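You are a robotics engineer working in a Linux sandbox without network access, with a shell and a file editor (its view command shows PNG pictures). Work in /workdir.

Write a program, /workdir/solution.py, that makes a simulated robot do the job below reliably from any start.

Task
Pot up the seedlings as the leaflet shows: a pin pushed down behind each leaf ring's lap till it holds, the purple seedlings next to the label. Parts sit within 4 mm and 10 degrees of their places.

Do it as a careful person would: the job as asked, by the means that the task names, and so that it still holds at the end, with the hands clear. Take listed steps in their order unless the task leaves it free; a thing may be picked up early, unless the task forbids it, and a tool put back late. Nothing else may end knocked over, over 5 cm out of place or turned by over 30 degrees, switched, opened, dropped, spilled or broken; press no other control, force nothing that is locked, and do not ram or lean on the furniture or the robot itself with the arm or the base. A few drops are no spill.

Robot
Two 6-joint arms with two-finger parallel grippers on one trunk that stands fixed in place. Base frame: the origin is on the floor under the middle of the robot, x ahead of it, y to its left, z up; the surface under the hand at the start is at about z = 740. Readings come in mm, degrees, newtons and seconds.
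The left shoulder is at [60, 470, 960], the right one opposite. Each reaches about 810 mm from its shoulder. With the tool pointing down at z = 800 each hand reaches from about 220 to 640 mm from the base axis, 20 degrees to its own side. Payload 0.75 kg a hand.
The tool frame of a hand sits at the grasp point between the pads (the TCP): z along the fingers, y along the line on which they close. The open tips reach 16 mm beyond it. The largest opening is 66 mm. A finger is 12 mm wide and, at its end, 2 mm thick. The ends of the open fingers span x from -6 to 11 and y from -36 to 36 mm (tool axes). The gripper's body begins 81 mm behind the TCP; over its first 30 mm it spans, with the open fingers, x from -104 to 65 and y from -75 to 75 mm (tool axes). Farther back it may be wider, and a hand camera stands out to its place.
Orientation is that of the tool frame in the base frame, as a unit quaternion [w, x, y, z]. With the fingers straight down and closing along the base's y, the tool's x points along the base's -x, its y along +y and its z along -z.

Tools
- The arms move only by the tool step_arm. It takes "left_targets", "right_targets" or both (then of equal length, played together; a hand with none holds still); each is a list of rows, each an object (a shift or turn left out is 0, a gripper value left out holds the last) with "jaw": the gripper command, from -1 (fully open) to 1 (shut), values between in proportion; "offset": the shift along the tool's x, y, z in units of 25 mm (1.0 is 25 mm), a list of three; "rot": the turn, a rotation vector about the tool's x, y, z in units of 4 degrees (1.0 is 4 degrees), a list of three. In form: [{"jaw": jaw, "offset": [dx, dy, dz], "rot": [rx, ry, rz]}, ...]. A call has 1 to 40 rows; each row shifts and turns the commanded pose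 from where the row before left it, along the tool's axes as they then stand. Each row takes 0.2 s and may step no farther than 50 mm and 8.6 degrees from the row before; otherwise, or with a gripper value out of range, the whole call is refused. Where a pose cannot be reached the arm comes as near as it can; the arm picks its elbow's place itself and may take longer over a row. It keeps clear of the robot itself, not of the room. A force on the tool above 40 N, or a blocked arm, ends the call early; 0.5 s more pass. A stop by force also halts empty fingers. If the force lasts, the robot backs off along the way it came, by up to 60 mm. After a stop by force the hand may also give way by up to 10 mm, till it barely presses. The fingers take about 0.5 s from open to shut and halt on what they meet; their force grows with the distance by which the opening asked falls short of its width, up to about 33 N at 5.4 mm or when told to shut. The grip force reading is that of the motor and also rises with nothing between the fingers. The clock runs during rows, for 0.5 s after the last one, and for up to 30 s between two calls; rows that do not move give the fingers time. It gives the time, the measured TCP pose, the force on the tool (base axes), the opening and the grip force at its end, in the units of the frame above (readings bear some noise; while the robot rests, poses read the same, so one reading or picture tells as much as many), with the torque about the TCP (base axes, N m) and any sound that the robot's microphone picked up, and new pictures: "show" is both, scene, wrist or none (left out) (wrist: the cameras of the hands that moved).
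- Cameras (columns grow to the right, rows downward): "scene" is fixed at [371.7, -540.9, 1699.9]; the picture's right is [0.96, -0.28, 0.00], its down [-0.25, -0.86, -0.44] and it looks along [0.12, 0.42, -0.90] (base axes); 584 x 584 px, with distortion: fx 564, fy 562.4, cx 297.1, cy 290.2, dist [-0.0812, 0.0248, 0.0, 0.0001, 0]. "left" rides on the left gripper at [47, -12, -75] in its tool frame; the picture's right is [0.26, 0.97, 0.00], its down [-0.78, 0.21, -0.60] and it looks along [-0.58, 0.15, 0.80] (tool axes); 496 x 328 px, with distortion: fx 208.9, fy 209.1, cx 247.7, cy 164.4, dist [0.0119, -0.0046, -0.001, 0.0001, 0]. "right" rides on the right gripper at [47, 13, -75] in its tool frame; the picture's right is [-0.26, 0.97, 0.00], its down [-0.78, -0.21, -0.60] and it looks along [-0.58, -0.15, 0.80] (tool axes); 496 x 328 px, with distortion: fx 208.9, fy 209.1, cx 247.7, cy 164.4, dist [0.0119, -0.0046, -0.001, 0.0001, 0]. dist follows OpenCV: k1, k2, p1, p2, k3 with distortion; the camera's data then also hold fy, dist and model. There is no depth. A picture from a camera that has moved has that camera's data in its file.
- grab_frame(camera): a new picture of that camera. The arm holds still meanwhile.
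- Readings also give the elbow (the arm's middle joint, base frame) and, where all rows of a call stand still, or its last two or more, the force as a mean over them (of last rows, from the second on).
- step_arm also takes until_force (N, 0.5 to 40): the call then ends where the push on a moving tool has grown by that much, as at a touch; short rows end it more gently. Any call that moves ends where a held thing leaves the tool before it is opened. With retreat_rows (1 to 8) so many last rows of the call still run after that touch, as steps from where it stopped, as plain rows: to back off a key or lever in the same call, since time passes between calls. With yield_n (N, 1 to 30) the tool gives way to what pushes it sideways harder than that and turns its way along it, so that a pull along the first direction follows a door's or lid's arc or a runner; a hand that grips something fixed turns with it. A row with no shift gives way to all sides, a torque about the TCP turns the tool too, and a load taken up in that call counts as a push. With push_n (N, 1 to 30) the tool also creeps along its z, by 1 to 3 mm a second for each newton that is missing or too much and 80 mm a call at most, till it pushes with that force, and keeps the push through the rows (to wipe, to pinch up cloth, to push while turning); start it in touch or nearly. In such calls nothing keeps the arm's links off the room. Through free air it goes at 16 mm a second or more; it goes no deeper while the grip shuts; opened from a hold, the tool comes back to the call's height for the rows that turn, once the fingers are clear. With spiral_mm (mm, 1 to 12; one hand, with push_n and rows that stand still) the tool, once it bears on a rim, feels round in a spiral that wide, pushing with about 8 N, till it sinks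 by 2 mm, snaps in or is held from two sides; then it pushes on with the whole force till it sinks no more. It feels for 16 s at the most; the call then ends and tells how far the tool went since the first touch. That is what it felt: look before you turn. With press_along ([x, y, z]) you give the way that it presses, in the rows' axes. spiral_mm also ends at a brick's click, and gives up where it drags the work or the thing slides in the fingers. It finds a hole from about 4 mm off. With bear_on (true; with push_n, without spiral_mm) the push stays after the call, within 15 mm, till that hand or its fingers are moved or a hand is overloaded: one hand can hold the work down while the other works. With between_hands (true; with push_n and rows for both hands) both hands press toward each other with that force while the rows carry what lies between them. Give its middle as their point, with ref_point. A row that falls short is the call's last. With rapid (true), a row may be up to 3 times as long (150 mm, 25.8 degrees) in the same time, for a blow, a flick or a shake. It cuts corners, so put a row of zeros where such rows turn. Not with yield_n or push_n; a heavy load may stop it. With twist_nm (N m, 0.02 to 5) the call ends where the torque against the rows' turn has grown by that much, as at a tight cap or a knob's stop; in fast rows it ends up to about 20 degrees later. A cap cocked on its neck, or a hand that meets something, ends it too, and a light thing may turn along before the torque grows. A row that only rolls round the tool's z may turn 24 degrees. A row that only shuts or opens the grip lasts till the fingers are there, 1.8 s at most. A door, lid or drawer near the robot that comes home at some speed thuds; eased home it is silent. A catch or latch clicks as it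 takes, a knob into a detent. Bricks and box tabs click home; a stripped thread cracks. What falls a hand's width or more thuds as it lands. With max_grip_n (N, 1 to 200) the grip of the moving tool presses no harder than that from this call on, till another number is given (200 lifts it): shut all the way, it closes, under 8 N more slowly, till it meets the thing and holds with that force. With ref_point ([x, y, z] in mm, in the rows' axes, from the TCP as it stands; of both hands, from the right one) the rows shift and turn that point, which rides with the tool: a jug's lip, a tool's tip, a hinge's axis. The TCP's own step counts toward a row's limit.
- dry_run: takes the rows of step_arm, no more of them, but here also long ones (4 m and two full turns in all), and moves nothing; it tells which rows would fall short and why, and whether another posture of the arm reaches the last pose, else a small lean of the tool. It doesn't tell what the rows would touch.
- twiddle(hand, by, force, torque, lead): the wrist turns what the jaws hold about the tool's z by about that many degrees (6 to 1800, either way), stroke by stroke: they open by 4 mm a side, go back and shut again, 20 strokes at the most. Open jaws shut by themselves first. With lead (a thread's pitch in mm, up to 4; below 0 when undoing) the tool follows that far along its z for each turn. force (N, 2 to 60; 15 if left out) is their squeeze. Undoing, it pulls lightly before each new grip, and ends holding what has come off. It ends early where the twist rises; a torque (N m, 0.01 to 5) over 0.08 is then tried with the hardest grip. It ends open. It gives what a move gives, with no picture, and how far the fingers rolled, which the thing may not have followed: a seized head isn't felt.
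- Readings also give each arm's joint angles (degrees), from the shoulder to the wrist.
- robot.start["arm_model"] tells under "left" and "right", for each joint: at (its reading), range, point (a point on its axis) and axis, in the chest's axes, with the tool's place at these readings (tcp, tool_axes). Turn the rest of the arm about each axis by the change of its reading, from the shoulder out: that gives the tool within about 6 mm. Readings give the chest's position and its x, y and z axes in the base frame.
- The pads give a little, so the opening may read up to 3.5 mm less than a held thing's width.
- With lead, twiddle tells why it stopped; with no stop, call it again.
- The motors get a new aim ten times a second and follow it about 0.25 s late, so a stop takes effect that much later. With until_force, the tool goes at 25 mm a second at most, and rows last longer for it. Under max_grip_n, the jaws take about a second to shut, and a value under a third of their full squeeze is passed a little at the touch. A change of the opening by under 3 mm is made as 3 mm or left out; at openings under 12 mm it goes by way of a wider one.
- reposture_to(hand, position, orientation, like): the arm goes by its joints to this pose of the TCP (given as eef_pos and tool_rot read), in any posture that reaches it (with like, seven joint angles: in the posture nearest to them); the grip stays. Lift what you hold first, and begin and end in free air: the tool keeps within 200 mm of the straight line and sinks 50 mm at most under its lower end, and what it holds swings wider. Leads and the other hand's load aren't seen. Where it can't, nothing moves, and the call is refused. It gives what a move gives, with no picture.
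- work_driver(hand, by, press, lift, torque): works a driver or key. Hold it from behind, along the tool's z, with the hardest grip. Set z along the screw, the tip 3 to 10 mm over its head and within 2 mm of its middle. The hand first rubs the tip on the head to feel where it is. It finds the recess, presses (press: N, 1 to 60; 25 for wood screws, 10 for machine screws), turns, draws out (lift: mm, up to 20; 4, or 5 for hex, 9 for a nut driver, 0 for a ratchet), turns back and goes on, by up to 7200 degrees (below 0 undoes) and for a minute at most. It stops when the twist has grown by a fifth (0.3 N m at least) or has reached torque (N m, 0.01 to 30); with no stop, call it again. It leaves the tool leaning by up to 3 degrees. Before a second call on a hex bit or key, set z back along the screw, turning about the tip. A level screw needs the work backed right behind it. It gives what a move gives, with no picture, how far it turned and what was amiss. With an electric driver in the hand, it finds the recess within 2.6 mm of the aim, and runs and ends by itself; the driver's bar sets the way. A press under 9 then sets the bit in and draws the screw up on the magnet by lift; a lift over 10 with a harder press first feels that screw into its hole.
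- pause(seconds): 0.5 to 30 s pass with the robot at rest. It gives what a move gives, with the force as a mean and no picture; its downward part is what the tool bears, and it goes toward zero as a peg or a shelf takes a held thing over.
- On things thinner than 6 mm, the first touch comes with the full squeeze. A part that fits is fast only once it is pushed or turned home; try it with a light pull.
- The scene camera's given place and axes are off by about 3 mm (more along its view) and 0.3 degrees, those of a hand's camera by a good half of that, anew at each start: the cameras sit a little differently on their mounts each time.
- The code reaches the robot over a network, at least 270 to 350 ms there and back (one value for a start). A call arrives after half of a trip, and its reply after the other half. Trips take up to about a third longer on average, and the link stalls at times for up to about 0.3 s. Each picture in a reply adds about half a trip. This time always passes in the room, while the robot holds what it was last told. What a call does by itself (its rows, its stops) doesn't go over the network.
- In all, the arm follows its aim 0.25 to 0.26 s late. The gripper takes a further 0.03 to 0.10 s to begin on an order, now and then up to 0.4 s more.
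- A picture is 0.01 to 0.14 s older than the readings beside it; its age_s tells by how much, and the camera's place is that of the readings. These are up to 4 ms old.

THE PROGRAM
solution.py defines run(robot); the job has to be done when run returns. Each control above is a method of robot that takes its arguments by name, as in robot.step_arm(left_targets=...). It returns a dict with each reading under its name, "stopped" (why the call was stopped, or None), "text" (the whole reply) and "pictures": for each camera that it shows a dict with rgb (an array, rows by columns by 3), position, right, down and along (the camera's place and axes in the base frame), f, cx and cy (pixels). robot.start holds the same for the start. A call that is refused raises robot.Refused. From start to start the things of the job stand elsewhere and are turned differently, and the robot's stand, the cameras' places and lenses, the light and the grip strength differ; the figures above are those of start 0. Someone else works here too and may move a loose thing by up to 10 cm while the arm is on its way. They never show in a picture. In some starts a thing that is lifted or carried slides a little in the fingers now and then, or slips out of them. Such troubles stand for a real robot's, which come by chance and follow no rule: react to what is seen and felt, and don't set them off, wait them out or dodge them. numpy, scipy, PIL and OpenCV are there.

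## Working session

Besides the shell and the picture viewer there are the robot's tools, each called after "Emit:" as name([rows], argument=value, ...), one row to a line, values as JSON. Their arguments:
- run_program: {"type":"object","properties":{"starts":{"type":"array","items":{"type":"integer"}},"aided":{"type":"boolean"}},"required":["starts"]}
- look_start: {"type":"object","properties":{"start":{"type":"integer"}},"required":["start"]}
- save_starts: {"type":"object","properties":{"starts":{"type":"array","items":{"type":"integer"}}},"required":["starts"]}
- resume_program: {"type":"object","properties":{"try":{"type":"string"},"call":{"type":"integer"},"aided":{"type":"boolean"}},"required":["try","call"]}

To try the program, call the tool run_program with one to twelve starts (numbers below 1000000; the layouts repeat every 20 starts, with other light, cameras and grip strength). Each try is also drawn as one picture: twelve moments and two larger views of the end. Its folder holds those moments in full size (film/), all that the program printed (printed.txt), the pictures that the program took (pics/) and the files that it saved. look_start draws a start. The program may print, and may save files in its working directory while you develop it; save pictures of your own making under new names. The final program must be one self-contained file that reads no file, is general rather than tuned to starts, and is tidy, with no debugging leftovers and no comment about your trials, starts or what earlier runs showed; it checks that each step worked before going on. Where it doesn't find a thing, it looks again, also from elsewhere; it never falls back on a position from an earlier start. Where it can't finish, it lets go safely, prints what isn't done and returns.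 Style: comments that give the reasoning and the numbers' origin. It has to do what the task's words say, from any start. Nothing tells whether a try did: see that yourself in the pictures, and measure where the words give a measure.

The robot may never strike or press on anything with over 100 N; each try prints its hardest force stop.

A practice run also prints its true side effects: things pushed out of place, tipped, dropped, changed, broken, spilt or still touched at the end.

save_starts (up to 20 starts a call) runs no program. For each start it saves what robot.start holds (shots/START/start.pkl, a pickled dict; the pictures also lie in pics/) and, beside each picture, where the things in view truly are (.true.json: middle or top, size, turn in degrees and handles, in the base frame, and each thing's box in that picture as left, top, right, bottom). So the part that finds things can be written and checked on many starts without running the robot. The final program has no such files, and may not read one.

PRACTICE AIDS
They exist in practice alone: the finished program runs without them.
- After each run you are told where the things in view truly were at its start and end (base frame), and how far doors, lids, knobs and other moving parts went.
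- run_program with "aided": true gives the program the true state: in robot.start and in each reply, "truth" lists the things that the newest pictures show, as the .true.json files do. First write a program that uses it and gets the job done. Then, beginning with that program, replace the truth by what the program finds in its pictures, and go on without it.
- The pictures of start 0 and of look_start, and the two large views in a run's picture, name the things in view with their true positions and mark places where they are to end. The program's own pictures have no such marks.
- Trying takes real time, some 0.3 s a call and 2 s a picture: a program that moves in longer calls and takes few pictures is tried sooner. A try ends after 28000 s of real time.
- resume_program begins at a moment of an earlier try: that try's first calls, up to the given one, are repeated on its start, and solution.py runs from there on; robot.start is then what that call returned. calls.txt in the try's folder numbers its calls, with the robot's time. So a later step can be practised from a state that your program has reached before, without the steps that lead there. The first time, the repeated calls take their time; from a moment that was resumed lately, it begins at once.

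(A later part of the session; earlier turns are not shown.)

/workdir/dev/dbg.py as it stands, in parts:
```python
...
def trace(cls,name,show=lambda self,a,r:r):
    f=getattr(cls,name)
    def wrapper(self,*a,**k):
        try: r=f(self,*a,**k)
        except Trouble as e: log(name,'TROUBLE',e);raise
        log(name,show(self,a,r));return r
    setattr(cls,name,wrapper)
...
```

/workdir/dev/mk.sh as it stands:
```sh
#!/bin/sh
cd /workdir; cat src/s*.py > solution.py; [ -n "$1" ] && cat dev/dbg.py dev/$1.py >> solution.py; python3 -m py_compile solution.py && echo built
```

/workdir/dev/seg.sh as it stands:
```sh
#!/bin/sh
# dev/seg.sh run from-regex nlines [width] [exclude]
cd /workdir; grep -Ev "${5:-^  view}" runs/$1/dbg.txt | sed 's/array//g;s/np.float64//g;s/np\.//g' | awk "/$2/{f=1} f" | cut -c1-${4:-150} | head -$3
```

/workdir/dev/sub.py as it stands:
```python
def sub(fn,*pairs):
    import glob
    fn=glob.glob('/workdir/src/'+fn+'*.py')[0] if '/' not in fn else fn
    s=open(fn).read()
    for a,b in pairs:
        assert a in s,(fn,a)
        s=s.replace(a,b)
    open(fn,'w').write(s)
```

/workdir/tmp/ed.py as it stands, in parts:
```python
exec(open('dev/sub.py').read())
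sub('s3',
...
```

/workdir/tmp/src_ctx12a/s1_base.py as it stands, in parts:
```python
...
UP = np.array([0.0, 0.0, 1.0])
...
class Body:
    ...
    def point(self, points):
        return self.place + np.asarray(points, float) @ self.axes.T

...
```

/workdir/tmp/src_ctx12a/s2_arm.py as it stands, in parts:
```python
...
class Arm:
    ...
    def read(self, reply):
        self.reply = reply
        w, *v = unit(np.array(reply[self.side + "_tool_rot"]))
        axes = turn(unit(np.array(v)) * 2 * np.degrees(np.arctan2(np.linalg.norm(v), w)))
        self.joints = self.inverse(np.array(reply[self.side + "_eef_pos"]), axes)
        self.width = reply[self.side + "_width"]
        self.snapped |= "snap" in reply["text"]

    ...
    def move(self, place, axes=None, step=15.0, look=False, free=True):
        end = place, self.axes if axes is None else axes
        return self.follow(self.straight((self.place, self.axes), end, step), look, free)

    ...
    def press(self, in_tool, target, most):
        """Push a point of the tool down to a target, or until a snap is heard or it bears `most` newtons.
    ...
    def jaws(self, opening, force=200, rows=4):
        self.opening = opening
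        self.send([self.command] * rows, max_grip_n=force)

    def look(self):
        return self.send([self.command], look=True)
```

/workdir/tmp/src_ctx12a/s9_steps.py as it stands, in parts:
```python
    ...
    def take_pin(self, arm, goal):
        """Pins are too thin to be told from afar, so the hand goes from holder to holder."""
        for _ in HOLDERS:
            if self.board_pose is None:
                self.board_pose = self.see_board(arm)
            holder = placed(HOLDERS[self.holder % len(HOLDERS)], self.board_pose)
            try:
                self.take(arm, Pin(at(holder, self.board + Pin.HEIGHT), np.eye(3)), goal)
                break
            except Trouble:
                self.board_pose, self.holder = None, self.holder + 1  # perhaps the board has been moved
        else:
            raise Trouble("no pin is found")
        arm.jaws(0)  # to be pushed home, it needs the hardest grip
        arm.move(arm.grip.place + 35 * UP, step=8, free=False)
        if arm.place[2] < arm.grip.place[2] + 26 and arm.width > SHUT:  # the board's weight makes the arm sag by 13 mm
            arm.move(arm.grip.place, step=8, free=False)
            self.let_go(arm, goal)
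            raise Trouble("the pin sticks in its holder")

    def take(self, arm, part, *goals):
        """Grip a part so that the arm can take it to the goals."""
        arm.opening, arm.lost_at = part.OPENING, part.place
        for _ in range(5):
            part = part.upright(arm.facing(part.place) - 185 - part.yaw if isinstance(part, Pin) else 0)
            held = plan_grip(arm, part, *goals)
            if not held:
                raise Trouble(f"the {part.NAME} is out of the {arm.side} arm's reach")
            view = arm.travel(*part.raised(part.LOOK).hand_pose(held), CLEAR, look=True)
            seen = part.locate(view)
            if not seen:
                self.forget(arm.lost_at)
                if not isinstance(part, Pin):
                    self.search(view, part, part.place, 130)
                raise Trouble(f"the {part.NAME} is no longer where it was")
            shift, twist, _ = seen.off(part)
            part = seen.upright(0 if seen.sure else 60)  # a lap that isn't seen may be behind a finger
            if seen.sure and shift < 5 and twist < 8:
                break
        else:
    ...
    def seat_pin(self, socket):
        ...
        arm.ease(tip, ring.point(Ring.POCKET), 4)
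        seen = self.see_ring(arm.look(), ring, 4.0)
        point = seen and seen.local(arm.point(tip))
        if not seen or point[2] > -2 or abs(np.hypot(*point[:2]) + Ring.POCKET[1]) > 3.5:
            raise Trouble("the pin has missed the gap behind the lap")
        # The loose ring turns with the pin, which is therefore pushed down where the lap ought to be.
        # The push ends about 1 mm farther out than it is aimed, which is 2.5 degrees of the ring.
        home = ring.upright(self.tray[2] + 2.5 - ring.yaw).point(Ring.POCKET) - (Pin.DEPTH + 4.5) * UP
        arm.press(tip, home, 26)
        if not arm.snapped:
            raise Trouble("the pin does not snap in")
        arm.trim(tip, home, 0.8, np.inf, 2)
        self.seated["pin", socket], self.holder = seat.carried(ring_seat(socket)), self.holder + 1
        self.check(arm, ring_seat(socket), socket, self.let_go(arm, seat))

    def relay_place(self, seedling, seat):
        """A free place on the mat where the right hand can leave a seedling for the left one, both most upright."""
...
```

```bash
cd /workdir; dev/seg.sh 066_start83 'does not snap' 1 150; grep -n "does not snap" runs/066_start83/dbg.txt; grep -n -B42 -m1 "does not snap" runs/066_start83/dbg.txt | cut -c1-170; cat dev/at.sh; grep -n "def checkpoint" -A25 dev/dbg.py
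```

```text
FAILED pin 3 the pin does not snap in
273:FAILED pin 3 the pin does not snap in
231- SOUND  [[1.0, 0.0, 0.0], [0.0, 1.0, 0.0], [0.0, 0.0, 1.0]] heard: snap
232-  bear z 766.5 load 3.4 [-0.5  1.2  3.5] lag 1.6 F 4.7 w 1.8
233-press (True, array([-0.3,  0.9,  4.5]))
234- trim [ 0.31 -0.91 -4.5 ] -> [  0.15  -0.45 -10.6 ] 3.2s
235-  view 74 _follow/let_go/seat_pin t=636
236-check ('ring', 2, (array([-69.4,  24.6, 788.8]), -2.4, 0.9), 'true', ([448.0, 38.0, 771.0], 178.0, 0), 'tray', [([378.0, 59.0, 757.0], -179.0)])
237-## pin 3 t=636
238-  view 75 _follow/take/take_pin t=641
239- trim [-3.08  1.48  0.2 ] -> [-1.02 -0.43  0.2 ] 1.6s
240-take ('pin', 'at', (array([444.6, 222.2, 789. ]), 142.2, 0.0), 'true', ([444.0, 219.0, 768.0], 175.0, 2), 'lean 0', 'w', 1.9)
241-  view 76 _follow/carry/seat_pin t=659
242-carry (array([4.4, 0.3, 6.8]), array([0.3, 1.9, 0. ]), 'sh 1.00', 'w', 2.2)
243-  view 77 _follow/seat_pin/work t=661
244-see_ring ((array([308.9, 106.8, 788.4]), -179.0, 0.4), np.False_, 'tip in ring', array([  2.4, -22.4,   9.6]))
245- trim [  2.63  -1.79 -12.31] -> [  0.05  -0.49 -11.83] 1.9s
246-  bear z 795.8 load 1.2 [-1.1  1.4 10. ] lag 1.3 F 3.3 w 2.2
247- trim [  1.08  -1.37 -10.03] -> [-0.04  0.08 -9.64] 1.6s
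248-  bear z 793.4 load 1.2 [ 0.1 -0.8  7.6] lag -0.2 F 3.3 w 2.2
249- trim [-0.11  0.78 -7.64] -> [ 0.35 -0.42 -7.44] 1.6s
250-  bear z 791.5 load 1.2 [-0.1 -0.3  5.7] lag -0.1 F 3.5 w 2.2
251- trim [ 0.09  0.27 -5.74] -> [ 0.09  0.27 -5.74] 0.0s
252-  bear z 789.6 load 1.2 [ 0.1 -0.6  3.8] lag -0.3 F 3.0 w 2.2
253- trim [-0.09  0.57 -3.84] -> [-0.09  0.57 -3.84] 0.0s
254-  bear z 788.8 load 1.2 [ 0.1 -0.7  3. ] lag 0.6 F 4.4 w 2.2
255- trim [-0.08  0.68 -3.04] -> [-0.08  0.68 -3.04] 0.0s
256-  bear z 786.8 load 1.9 [-0.9  0.9  1. ] lag 0.4 F 4.8 w 2.4
257- trim [ 0.95 -0.86 -1.03] -> [ 0.1  -0.21 -0.64] 1.6s
258-  bear z 785.1 load 1.9 [-0.8  0.3 -0.7] lag 0.9 F 5.7 w 2.3
259- trim [ 0.79 -0.31  0.66] -> [0.12 0.15 0.95] 3.2s
260-  bear z 783.5 load 1.9 [-1.3  1.  -2.3] lag 1.0 F 5.5 w 2.3
261-ease [-0.9  0.6 -5. ]
262-  view 78 seat_pin/work t=682
263-see_ring ((array([309.5, 108.9, 789. ]), -179.0, 3.2), False, 'tip in ring', array([  1.5, -19.8,  -4.5]))
264-  bear z 783.4 load 1.5 [-0.1  0.2 20.5] lag 1.4 F 5.4 w 2.2
265-  bear z 781.9 load 3.2 [-0.5  0.8 19. ] lag 2.5 F 6.4 w 2.2
266-  bear z 778.5 load 4.5 [-1.5  2.  15.6] lag 3.1 F 6.7 w 2.3
267-  bear z 771.4 load 5.2 [-3.2  3.9  8.5] lag 1.0 F 2.9 w 2.2
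268-  bear z 767.8 load 2.7 [-1.   1.5  4.9] lag 0.3 F 3.2 w 2.2
269-  bear z 767.2 load 1.8 [-0.5  1.1  4.3] lag 1.4 F 6.7 w 2.2
270-  bear z 764.8 load 3.2 [-0.   0.8  1.9] lag 2.1 F 4.9 w 2.0
271-  bear z 761.0 load 4.0 [-0.9  2.2 -1.9] lag 2.3 F 7.1 w 2.2
272-press (False, array([-0.7,  1.9, -0.9]))
273:FAILED pin 3 the pin does not snap in
#!/bin/sh
# dev/at.sh run name -> call number of the checkpoint
cd /workdir; for r in $1; do t=$(grep "CHECKPOINT $2" runs/$r/dbg.txt | tail -1 | sed 's/.*t=//'); echo $r $(grep " $t s" runs/$r/calls.txt); done
42:def checkpoint(j,name,robot):
43-    t=max(j.left.reply['time'],j.right.reply['time'])
44-    pickle.dump((_pack(j),t,vars(robot).get('first',robot.start)),open(name+'.state','wb'));log('CHECKPOINT',name,'t=%.1f'%t)
45-def restore(robot):
46-    import glob
47-    best=None
48-    for f in sorted(glob.glob('/workdir/runs/*/*.state')):
49-        s=pickle.load(open(f,'rb'))
50-        if np.abs(s[0][2]['left'][2]['joints']-Arm.__dict__['inverse'](_unpack(s[0][2]['left']),*_pose(robot.start,'left'))).max()<0.6 and abs(s[1]-robot.start['time'])<8 and (best is None or abs(s[1]-robot.start['time'])<=abs(best[1]-robot.start['time'])): best=s;log('state',f)
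51-    j=_unpack(best[0]);robot.first=best[2];j.failures=collections.Counter()
52-    for k,v in vars(Job(type('R',(),{'start':best[2]}))).items(): vars(j).setdefault(k,v)
53-    for a in j.left,j.right:
54-        for k,v in vars(Arm(type('R',(),{'start':best[2]}),a.side)).items(): vars(a).setdefault(k,v)
55-        a.robot=robot;a.read(robot.start)
56-    return j
57-def _pose(reply,side):
58-    w,*v=unit(np.array(reply[side+'_tool_rot']));return np.array(reply[side+'_eef_pos']),turn(unit(np.array(v))*2*np.degrees(np.arctan2(np.linalg.norm(v),w)))
59-def dump(robot): pickle.dump(dict(start=vars(robot).get('first',robot.start),log=LOG),open('log.pkl','wb'))
60-def B(b): return None if b is None else (b.place.round(1),round(float(b.yaw),1),round(b.tilt,1))
61-def tru(arm,key,near):
62-    T=[t for t in arm.reply.get('truth',[]) if key in t['name']]
63-    if not T: return None
64-    t=min(T,key=lambda t:apart(t['centre'],near));return (t['centre'],t['yaw'],t['tilt']) if apart(t['centre'],near)<45 else None
65-_fo=Arm.follow
66-_mv=open('moves.txt','w')
67-def _follow(self,path,*a,**k):
```

```bash
cd /workdir; python3 - <<'E'
exec(open('dev/sub.py').read())
sub('s2',('''    def look(self):
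''','''    def tighten(self):
        """Go from a light grip to the hardest one. Jaws that are already shut follow only a limit that rises in steps."""
        for force in 15, 25, 200:
            self.jaws(0, force, rows=3)

    def look(self):
'''))
sub('s9',('''        arm.jaws(0)  # to be pushed home, it needs the hardest grip
''','''        arm.tighten()  # or it would slide in the fingers when it is pushed home
'''),('''        arm.press(tip, home, 26)
        if not arm.snapped:
            raise''','''        arm.press(tip, home, 26)
        if not arm.snapped:  # it may have slid up in the fingers, so they take it anew by its end
            arm.jaws(8)
            arm.move(arm.place + 6 * UP, step=3.0)
            arm.jaws(0)
            arm.press(tip, home, 26)
        if not arm.snapped:
            raise'''))
E
(cat dev/e20.py | sed '1s/.*/UNTIL="pin"/'; echo "Arm.tighten=lambda s:None") > dev/e26.py; dev/mk.sh e26; dev/at.sh "066_start83 066_start77" ring; cat dev/dbg.py | head -42
```

```text
built
066_start83 164 465.2 s step_arm
066_start77 138 409.7 s step_arm
np.set_printoptions(precision=2,suppress=True,linewidth=200)
_dbg=open('dbg.txt','w')
def log(*a): print(*a,file=_dbg,flush=True)
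def things(r,key): return [t for t in r['truth'] if key in t['name']]
def say(a,tag=''):
    log(tag,'t=%.1f'%a.reply['time'],a.side[0],a.place,'F',a.force,'w',a.width,'g',a.reply[a.side+'_grip_force'],'cmd-q',a.command-a.joints,a.reply['stopped'])
import pickle
LOG=[]
_vi=View.__init__
def _view_init(self,arm):
    _vi(self,arm);self.n=len(LOG)
    import inspect
    tag='/'.join(f.function for f in inspect.stack()[2:8] if f.function not in('send','follow','travel','move','look','run','<listcomp>','<module>','wrapper'))
    LOG.append(dict(side=arm.side,tag=tag,reply=arm.reply,error=arm.error.copy(),mount=arm.mount.copy()));log('  view',self.n,tag,'t=%.0f'%arm.reply['time'])
View.__init__=_view_init
def trace(cls,name,show=lambda self,a,r:r):
    f=getattr(cls,name)
    def wrapper(self,*a,**k):
        try: r=f(self,*a,**k)
        except Trouble as e: log(name,'TROUBLE',e);raise
        log(name,show(self,a,r));return r
    setattr(cls,name,wrapper)
_rd=Arm.read
def _read(self,reply):
    _rd(self,reply);self.force=np.array(reply[self.side+'_force'],float)
    if reply.get('stopped'): log(' STOP',self.side,reply['stopped'][:90],self.place,self.width,reply[self.side+'_grip_force'])
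    for w in ('click','thud','crack','snap'):
        if w in reply.get('text',''):
            i=reply['text'].index(w);log(' SOUND',reply['text'][max(0,i-60):i+60].replace('\n',' '))
Arm.read=_read
def _pack(o):
    if isinstance(o,(Job,Arm,Mat,Body)): return ('OBJ',type(o).__name__,{k:_pack(v) for k,v in vars(o).items() if k not in('robot','match','reply','view')})
    if isinstance(o,dict): return {k:_pack(v) for k,v in o.items()}
    if isinstance(o,list): return [_pack(v) for v in o]
    return o
def _unpack(o):
    if isinstance(o,tuple) and len(o)==3 and isinstance(o[0],str) and o[0]=='OBJ':
        x=object.__new__(globals()[o[1]]);vars(x).update({k:_unpack(v) for k,v in o[2].items()});return x
    if isinstance(o,dict): return {k:_unpack(v) for k,v in o.items()}
    if isinstance(o,list): return [_unpack(v) for v in o]
    return o
def checkpoint(j,name,robot):
```

Emit:
resume_program(try="066_start83", call=164, aided=true)

```text
start 83: the program ran to its end; ended at 1003 s after 201 calls; force stops 0; side effects: none; picture: runs/068_start83/film.png
truly, at the start (base frame, mm): black potting tray middle [438.0, 24.0, 757.0], turned -89.0 degrees; rolled leaf ring middle [322.0, 385.0, 765.0], turned -80.0 degrees; green plug seedling middle [345.0, -215.0, 789.0], turned -90.0 degrees; rolled leaf ring middle [316.0, 310.0, 765.0], turned -135.0 degrees; green plug seedling middle [460.0, -295.0, 789.0], turned -90.0 degrees; rolled leaf ring middle [406.0, 376.0, 765.0], turned -35.0 degrees; green plug seedling middle [345.0, -375.0, 789.0], turned -90.0 degrees; rolled leaf ring middle [397.0, 300.0, 765.0], turned -90.0 degrees; purple plug seedling middle [460.0, -215.0, 789.0], turned -90.0 degrees; rolled leaf ring middle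 [487.0, 372.0, 765.0], turned -115.0 degrees; purple plug seedling middle [351.0, -280.0, 789.0], turned 151.0 degrees; rolled leaf ring middle [480.0, 292.0, 765.0], turned -60.0 degrees; purple plug seedling middle [460.0, -375.0, 789.0], turned -90.0 degrees; yellow row label middle [551.0, -275.0, 789.0], turned -90.0 degrees; palm rib pin middle [311.0, 231.0, 768.0], turned 175.0 degrees; palm rib pin middle [355.0, 227.0, 768.0], turned 175.0 degrees
truly, at the end (base frame, mm): black potting tray middle [378.0, 59.0, 757.0], turned -179.0 degrees; rolled leaf ring middle [448.0, 108.0, 771.0], turned -179.0 degrees; green plug seedling middle [345.0, -215.0, 789.0], turned -90.0 degrees; rolled leaf ring middle [378.0, 106.0, 771.0], turned 180.0 degrees; green plug seedling middle [460.0, -295.0, 789.0], turned -90.0 degrees; rolled leaf ring middle [378.0, 36.0, 771.0], turned -179.0 degrees; green plug seedling middle [345.0, -375.0, 789.0], turned -90.0 degrees; rolled leaf ring middle [308.0, 35.0, 771.0], turned -177.0 degrees; purple plug seedling middle [460.0, -215.0, 789.0], turned -90.0 degrees; purple plug seedling middle [351.0, -280.0, 789.0], turned 151.0 degrees; rolled leaf ring middle [448.0, 37.0, 771.0], turned 179.0 degrees; purple plug seedling middle [460.0, -375.0, 789.0], turned -90.0 degrees; yellow row label middle [551.0, -275.0, 789.0], turned -90.0 degrees; palm rib pin middle [448.0, 55.0, 786.0], turned -142.0 degrees; parts board middle [430.0, -295.0, 754.0], turned -90.0 degrees; leaflet middle [750.0, -25.0, 873.0], turned -82.0 degrees
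pin 4: the pin does not snap in
pin 4: the ring sits 15.3 mm and 4 degrees off
ring 4: the ring is no longer where it was
ring 4: no ring is seen
ring 4: no ring is seen
ring 4: no ring is seen
ring 4: no ring is seen
ring 4: no ring is seen
```

```bash
cd /workdir; dev/seg.sh 068_start83 '## pin 3' 90 170 'trim'; tail -3 runs/068_start83/printed.txt | cut -c1-300
```

```text
## pin 3 t=625
  view 16 _follow/take/take_pin t=630
take ('pin', 'at', (([443.9, 222.7, 789. ]), 142.2, 0.0), 'true', ([442.0, 219.0, 768.0], 175.0, 2), 'lean 0', 'w', 1.4)
  view 17 _follow/carry/seat_pin t=644
carry (([ 4.7, -0. ,  7.4]), ([ 0.9,  3.4, -0.1]), 'sh 0.97', 'w', 1.3)
  view 18 _follow/seat_pin/work t=647
see_ring ((([309. , 107. , 788.7]), -179.1, 0.5), False, 'tip in ring', ([  0. , -21. ,   9.5]))
  bear z 797.9 load 1.2 [ 0.  -0.4 11.9] lag 0.6 F 2.9 w 1.3
  bear z 795.4 load 1.9 [-0.4 -0.2  9.4] lag -0.2 F 1.4 w 1.3
  bear z 791.0 load 1.9 [-1.7  2.2  5. ] lag -1.4 F 2.0 w 1.3
  bear z 790.2 load 1.9 [-0.7 -0.8  4.2] lag 1.2 F 3.9 w 1.3
  bear z 788.1 load 1.9 [-0.7  0.7  2.1] lag 0.3 F 3.3 w 1.3
  bear z 788.6 load 1.9 [-0.4  0.5  2.6] lag 1.7 F 3.5 w 1.3
  bear z 788.4 load 2.5 [-0.3  0.8  2.4] lag 1.7 F 6.9 w 1.3
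  bear z 788.3 load 3.1 [ 0.1 -0.1  2.3] lag 2.0 F 9.0 w 1.4
ease [ 0.5 -0.5 -0.4]
  view 19 seat_pin/work t=666
see_ring ((([308.5, 109.6, 789.4]), -179.1, 4.2), False, 'tip in ring', ([  0.2, -19.5,  -3.6]))
  bear z 782.0 load 1.5 [-0.5  1.5 18.8] lag -0.6 F 4.7 w 2.4
  bear z 780.2 load 1.5 [-0.   0.6 17. ] lag 0.2 F 5.4 w 2.3
  bear z 779.1 load 1.7 [ 0.2  0.3 15.9] lag 0.4 F 4.9 w 2.4
  bear z 776.8 load 1.9 [-0.8  1.6 13.6] lag 0.1 F 4.6 w 2.3
  bear z 774.8 load 1.6 [-0.7  1.7 11.6] lag 0.1 F 4.3 w 2.3
  bear z 773.0 load 1.6 [-0.6  0.1  9.8] lag -0.4 F 5.8 w 2.2
  bear z 772.4 load 1.5 [-0.2 -0.1  9.2] lag 1.4 F 4.6 w 2.2
  bear z 766.0 load 3.2 [-2.5  2.6  2.7] lag -1.9 F 3.3 w 2.2
  bear z 762.8 load 1.5 [ 0.1  2.  -0.5] lag -1.2 F 2.7 w 2.2
  bear z 759.8 load 1.5 [-1.1  0.6 -3.5] lag -0.8 F 2.6 w 2.2
press (False, ([-0.9,  0.2, -2.5]))
  bear z 764.8 load 1.5 [ 0.4 -0.8  1.6] lag 1.3 F 5.6 w 1.4
  bear z 761.1 load 3.0 [-1.8  2.  -2.2] lag 0.3 F 3.8 w 1.4
press (False, ([-1.5,  1.7, -1.2]))
FAILED pin 3 the pin does not snap in
## pin 3 t=687
  view 20 _follow/carry/seat_pin t=689
carry (([4.7, 2.9, 7.4]), ([ -3.7, -14.1,   0.6]), 'sh 0.69', 'w', 1.4)
  view 21 _follow/look_at/see_tray/seat_pin t=693
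track_tray (0.6, ([ 379.6,   63.3, -179.5]))
  view 22 _follow/look_at/examine/check t=696
track_tray (0.8, ([ 379. ,   63.2, -179.4]))
  view 23 _follow/look_at/examine/check t=700
track_tray (0.3, ([ 379.1,   63. , -179.5]))
  view 24 _follow/look_at/examine/check t=706
track_tray (0.8, ([ 378.7,   63.3, -179.5]))
check TROUBLE the ring sits 15.3 mm and 4 degrees off
FAILED pin 3 the ring sits 15.3 mm and 4 degrees off
 SOUND  0.0, 0.0001], [0.0, 1.0, 0.0], [-0.0001, 0.0, 1.0]] heard: snap
  view 25 _follow/let_go/put_back/work t=724
## ring 3 t=724
find ('ring', None, (([307.7, 119.5, 797.8]), -179.5, 3.6), 2)
  view 26 _follow/take/seat_ring t=728
take TROUBLE the ring is no longer where it was
FAILED ring 3 the ring is no longer where it was
## ring 3 t=728
  view 27 _follow/look_at/examine/dropped_in t=732
track_tray (1.0, ([ 378.9,   62.9, -179.4]))
  view 28 _follow/look_at/examine/dropped_in t=736
track_tray (0.8, ([ 379.5,   62.7, -179.4]))
  view 29 _follow/look_at/examine/dropped_in t=742
track_tray (1.6, ([ 378.5,   63.7, -179.5]))
  view 30 _follow/look_at/find t=746
  view 31 _follow/look_at/find t=748
  view 32 _follow/look_at/find t=753
  view 33 _follow/look_at/find t=757
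  view 34 _follow/look_at/find t=762
  view 35 _follow/look_at/find t=765
  view 36 _follow/look_at/find t=768
  view 37 _follow/look_at/find t=772
  view 38 _follow/look_at/find t=775
  view 39 _follow/look_at/find t=778
  view 40 _follow/look_at/find t=782
find TROUBLE no ring is seen
FAILED ring 3 no ring is seen
## ring 3 t=782
  view 41 _follow/look_at/examine/dropped_in t=787
track_tray (0.9, ([ 379. ,   63. , -179.5]))
  view 42 _follow/look_at/examine/dropped_in t=791
track_tray (0.7, ([ 379.6,   62.7, -179.5]))
  view 43 _follow/look_at/examine/dropped_in t=797
track_tray (0.8, ([ 379. ,   63. , -179.4]))
  view 44 _follow/look_at/find t=801
  view 45 _follow/look_at/find t=804
  view 46 _follow/look_at/find t=808
  view 47 _follow/look_at/find t=812
  view 48 _follow/look_at/find t=817
  view 49 _follow/look_at/find t=820
  view 50 _follow/look_at/find t=823
  view 51 _follow/look_at/find t=827
  view 52 _follow/look_at/find t=830
  view 53 _follow/look_at/find t=834
ring 4: no ring is seen
ring 4: no ring is seen
ring 4: no ring is seen
```

```bash
cd /workdir; python3 - <<'E'
exec(open('dev/sub.py').read())
sub('s9',('''        arm.press(tip, home, 26)
        if not arm.snapped:  # it may have slid up in the fingers, so they take it anew by its end
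            arm.jaws(8)
            arm.move(arm.place + 6 * UP, step=3.0)
            arm.jaws(0)
            arm.press(tip, home, 26)
''','''        for _ in range(5):
            arm.press(tip, home, 26)
            if arm.snapped or arm.point(tip)[2] > home[2] + 2:
                break
            # That deep without a snap, it has slid up in the fingers. They take it anew, nearer its end.
            arm.jaws(8)
            arm.move(arm.place + 6 * UP, step=3.0)
            arm.jaws(0)
'''))
E
dev/mk.sh e26
```

```text
built
```

Emit:
resume_program(try="066_start83", call=164, aided=true)

```text
start 83: the program ran to its end; ended at 823 s after 193 calls; force stops 0; side effects: none; picture: runs/069_start83/film.png
truly, at the start (base frame, mm): black potting tray middle [438.0, 24.0, 757.0], turned -89.0 degrees; rolled leaf ring middle [322.0, 385.0, 765.0], turned -80.0 degrees; green plug seedling middle [345.0, -215.0, 789.0], turned -90.0 degrees; rolled leaf ring middle [316.0, 310.0, 765.0], turned -135.0 degrees; green plug seedling middle [460.0, -295.0, 789.0], turned -90.0 degrees; rolled leaf ring middle [406.0, 376.0, 765.0], turned -35.0 degrees; green plug seedling middle [345.0, -375.0, 789.0], turned -90.0 degrees; rolled leaf ring middle [397.0, 300.0, 765.0], turned -90.0 degrees; purple plug seedling middle [460.0, -215.0, 789.0], turned -90.0 degrees; rolled leaf ring middle [487.0, 372.0, 765.0], turned -115.0 degrees; purple plug seedling middle [351.0, -280.0, 789.0], turned 151.0 degrees; rolled leaf ring middle [480.0, 292.0, 765.0], turned -60.0 degrees; purple plug seedling middle [460.0, -375.0, 789.0], turned -90.0 degrees; yellow row label middle [551.0, -275.0, 789.0], turned -90.0 degrees; palm rib pin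 middle [311.0, 231.0, 768.0], turned 175.0 degrees; palm rib pin middle [355.0, 227.0, 768.0], turned 175.0 degrees
truly, at the end (base frame, mm): black potting tray middle [378.0, 59.0, 757.0], turned -179.0 degrees; rolled leaf ring middle [448.0, 106.0, 771.0], turned -179.0 degrees; green plug seedling middle [345.0, -215.0, 789.0], turned -90.0 degrees; rolled leaf ring middle [377.0, 105.0, 771.0], turned -180.0 degrees; green plug seedling middle [460.0, -295.0, 789.0], turned -90.0 degrees; rolled leaf ring middle [379.0, 36.0, 771.0], turned 180.0 degrees; green plug seedling middle [345.0, -375.0, 789.0], turned -90.0 degrees; rolled leaf ring middle [307.0, 35.0, 771.0], turned 177.0 degrees; purple plug seedling middle [460.0, -215.0, 789.0], turned -90.0 degrees; rolled leaf ring middle [307.0, 105.0, 771.0], turned -178.0 degrees; purple plug seedling middle [351.0, -280.0, 789.0], turned 151.0 degrees; rolled leaf ring middle [449.0, 37.0, 771.0], turned 178.0 degrees; purple plug seedling middle [460.0, -375.0, 789.0], turned -90.0 degrees; yellow row label middle [551.0, -275.0, 789.0], turned -90.0 degrees; palm rib pin middle [450.0, 55.0, 786.0], turned -142.0 degrees; palm rib pin middle [448.0, 124.0, 786.0], turned -155.0 degrees
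```

```bash
cd /workdir; grep -E "^##|^press|FAIL" runs/069_start83/dbg.txt | cut -c1-100; cat >> dev/e20.py <<'E'
trace(Arm,'tighten',lambda s,a,r:(s.width,s.reply[s.side+'_grip_force']))
E
dev/mk.sh e20
```

```text
## pin 0 t=465
press (True, array([-0.7,  0.5,  5.9]))
## pin 1 t=533
press (True, array([-0.5,  1.5,  0.1]))
## pin 2 t=589
press (True, array([-1.1,  1.6,  2.4]))
## pin 3 t=637
press (True, array([-1.2,  1.4,  1.8]))
## pin 4 t=701
press (True, array([-0.4,  0.4,  4.1]))
## pin 5 t=760
press (True, array([ 1.3, -0.7,  3.6]))
built
```

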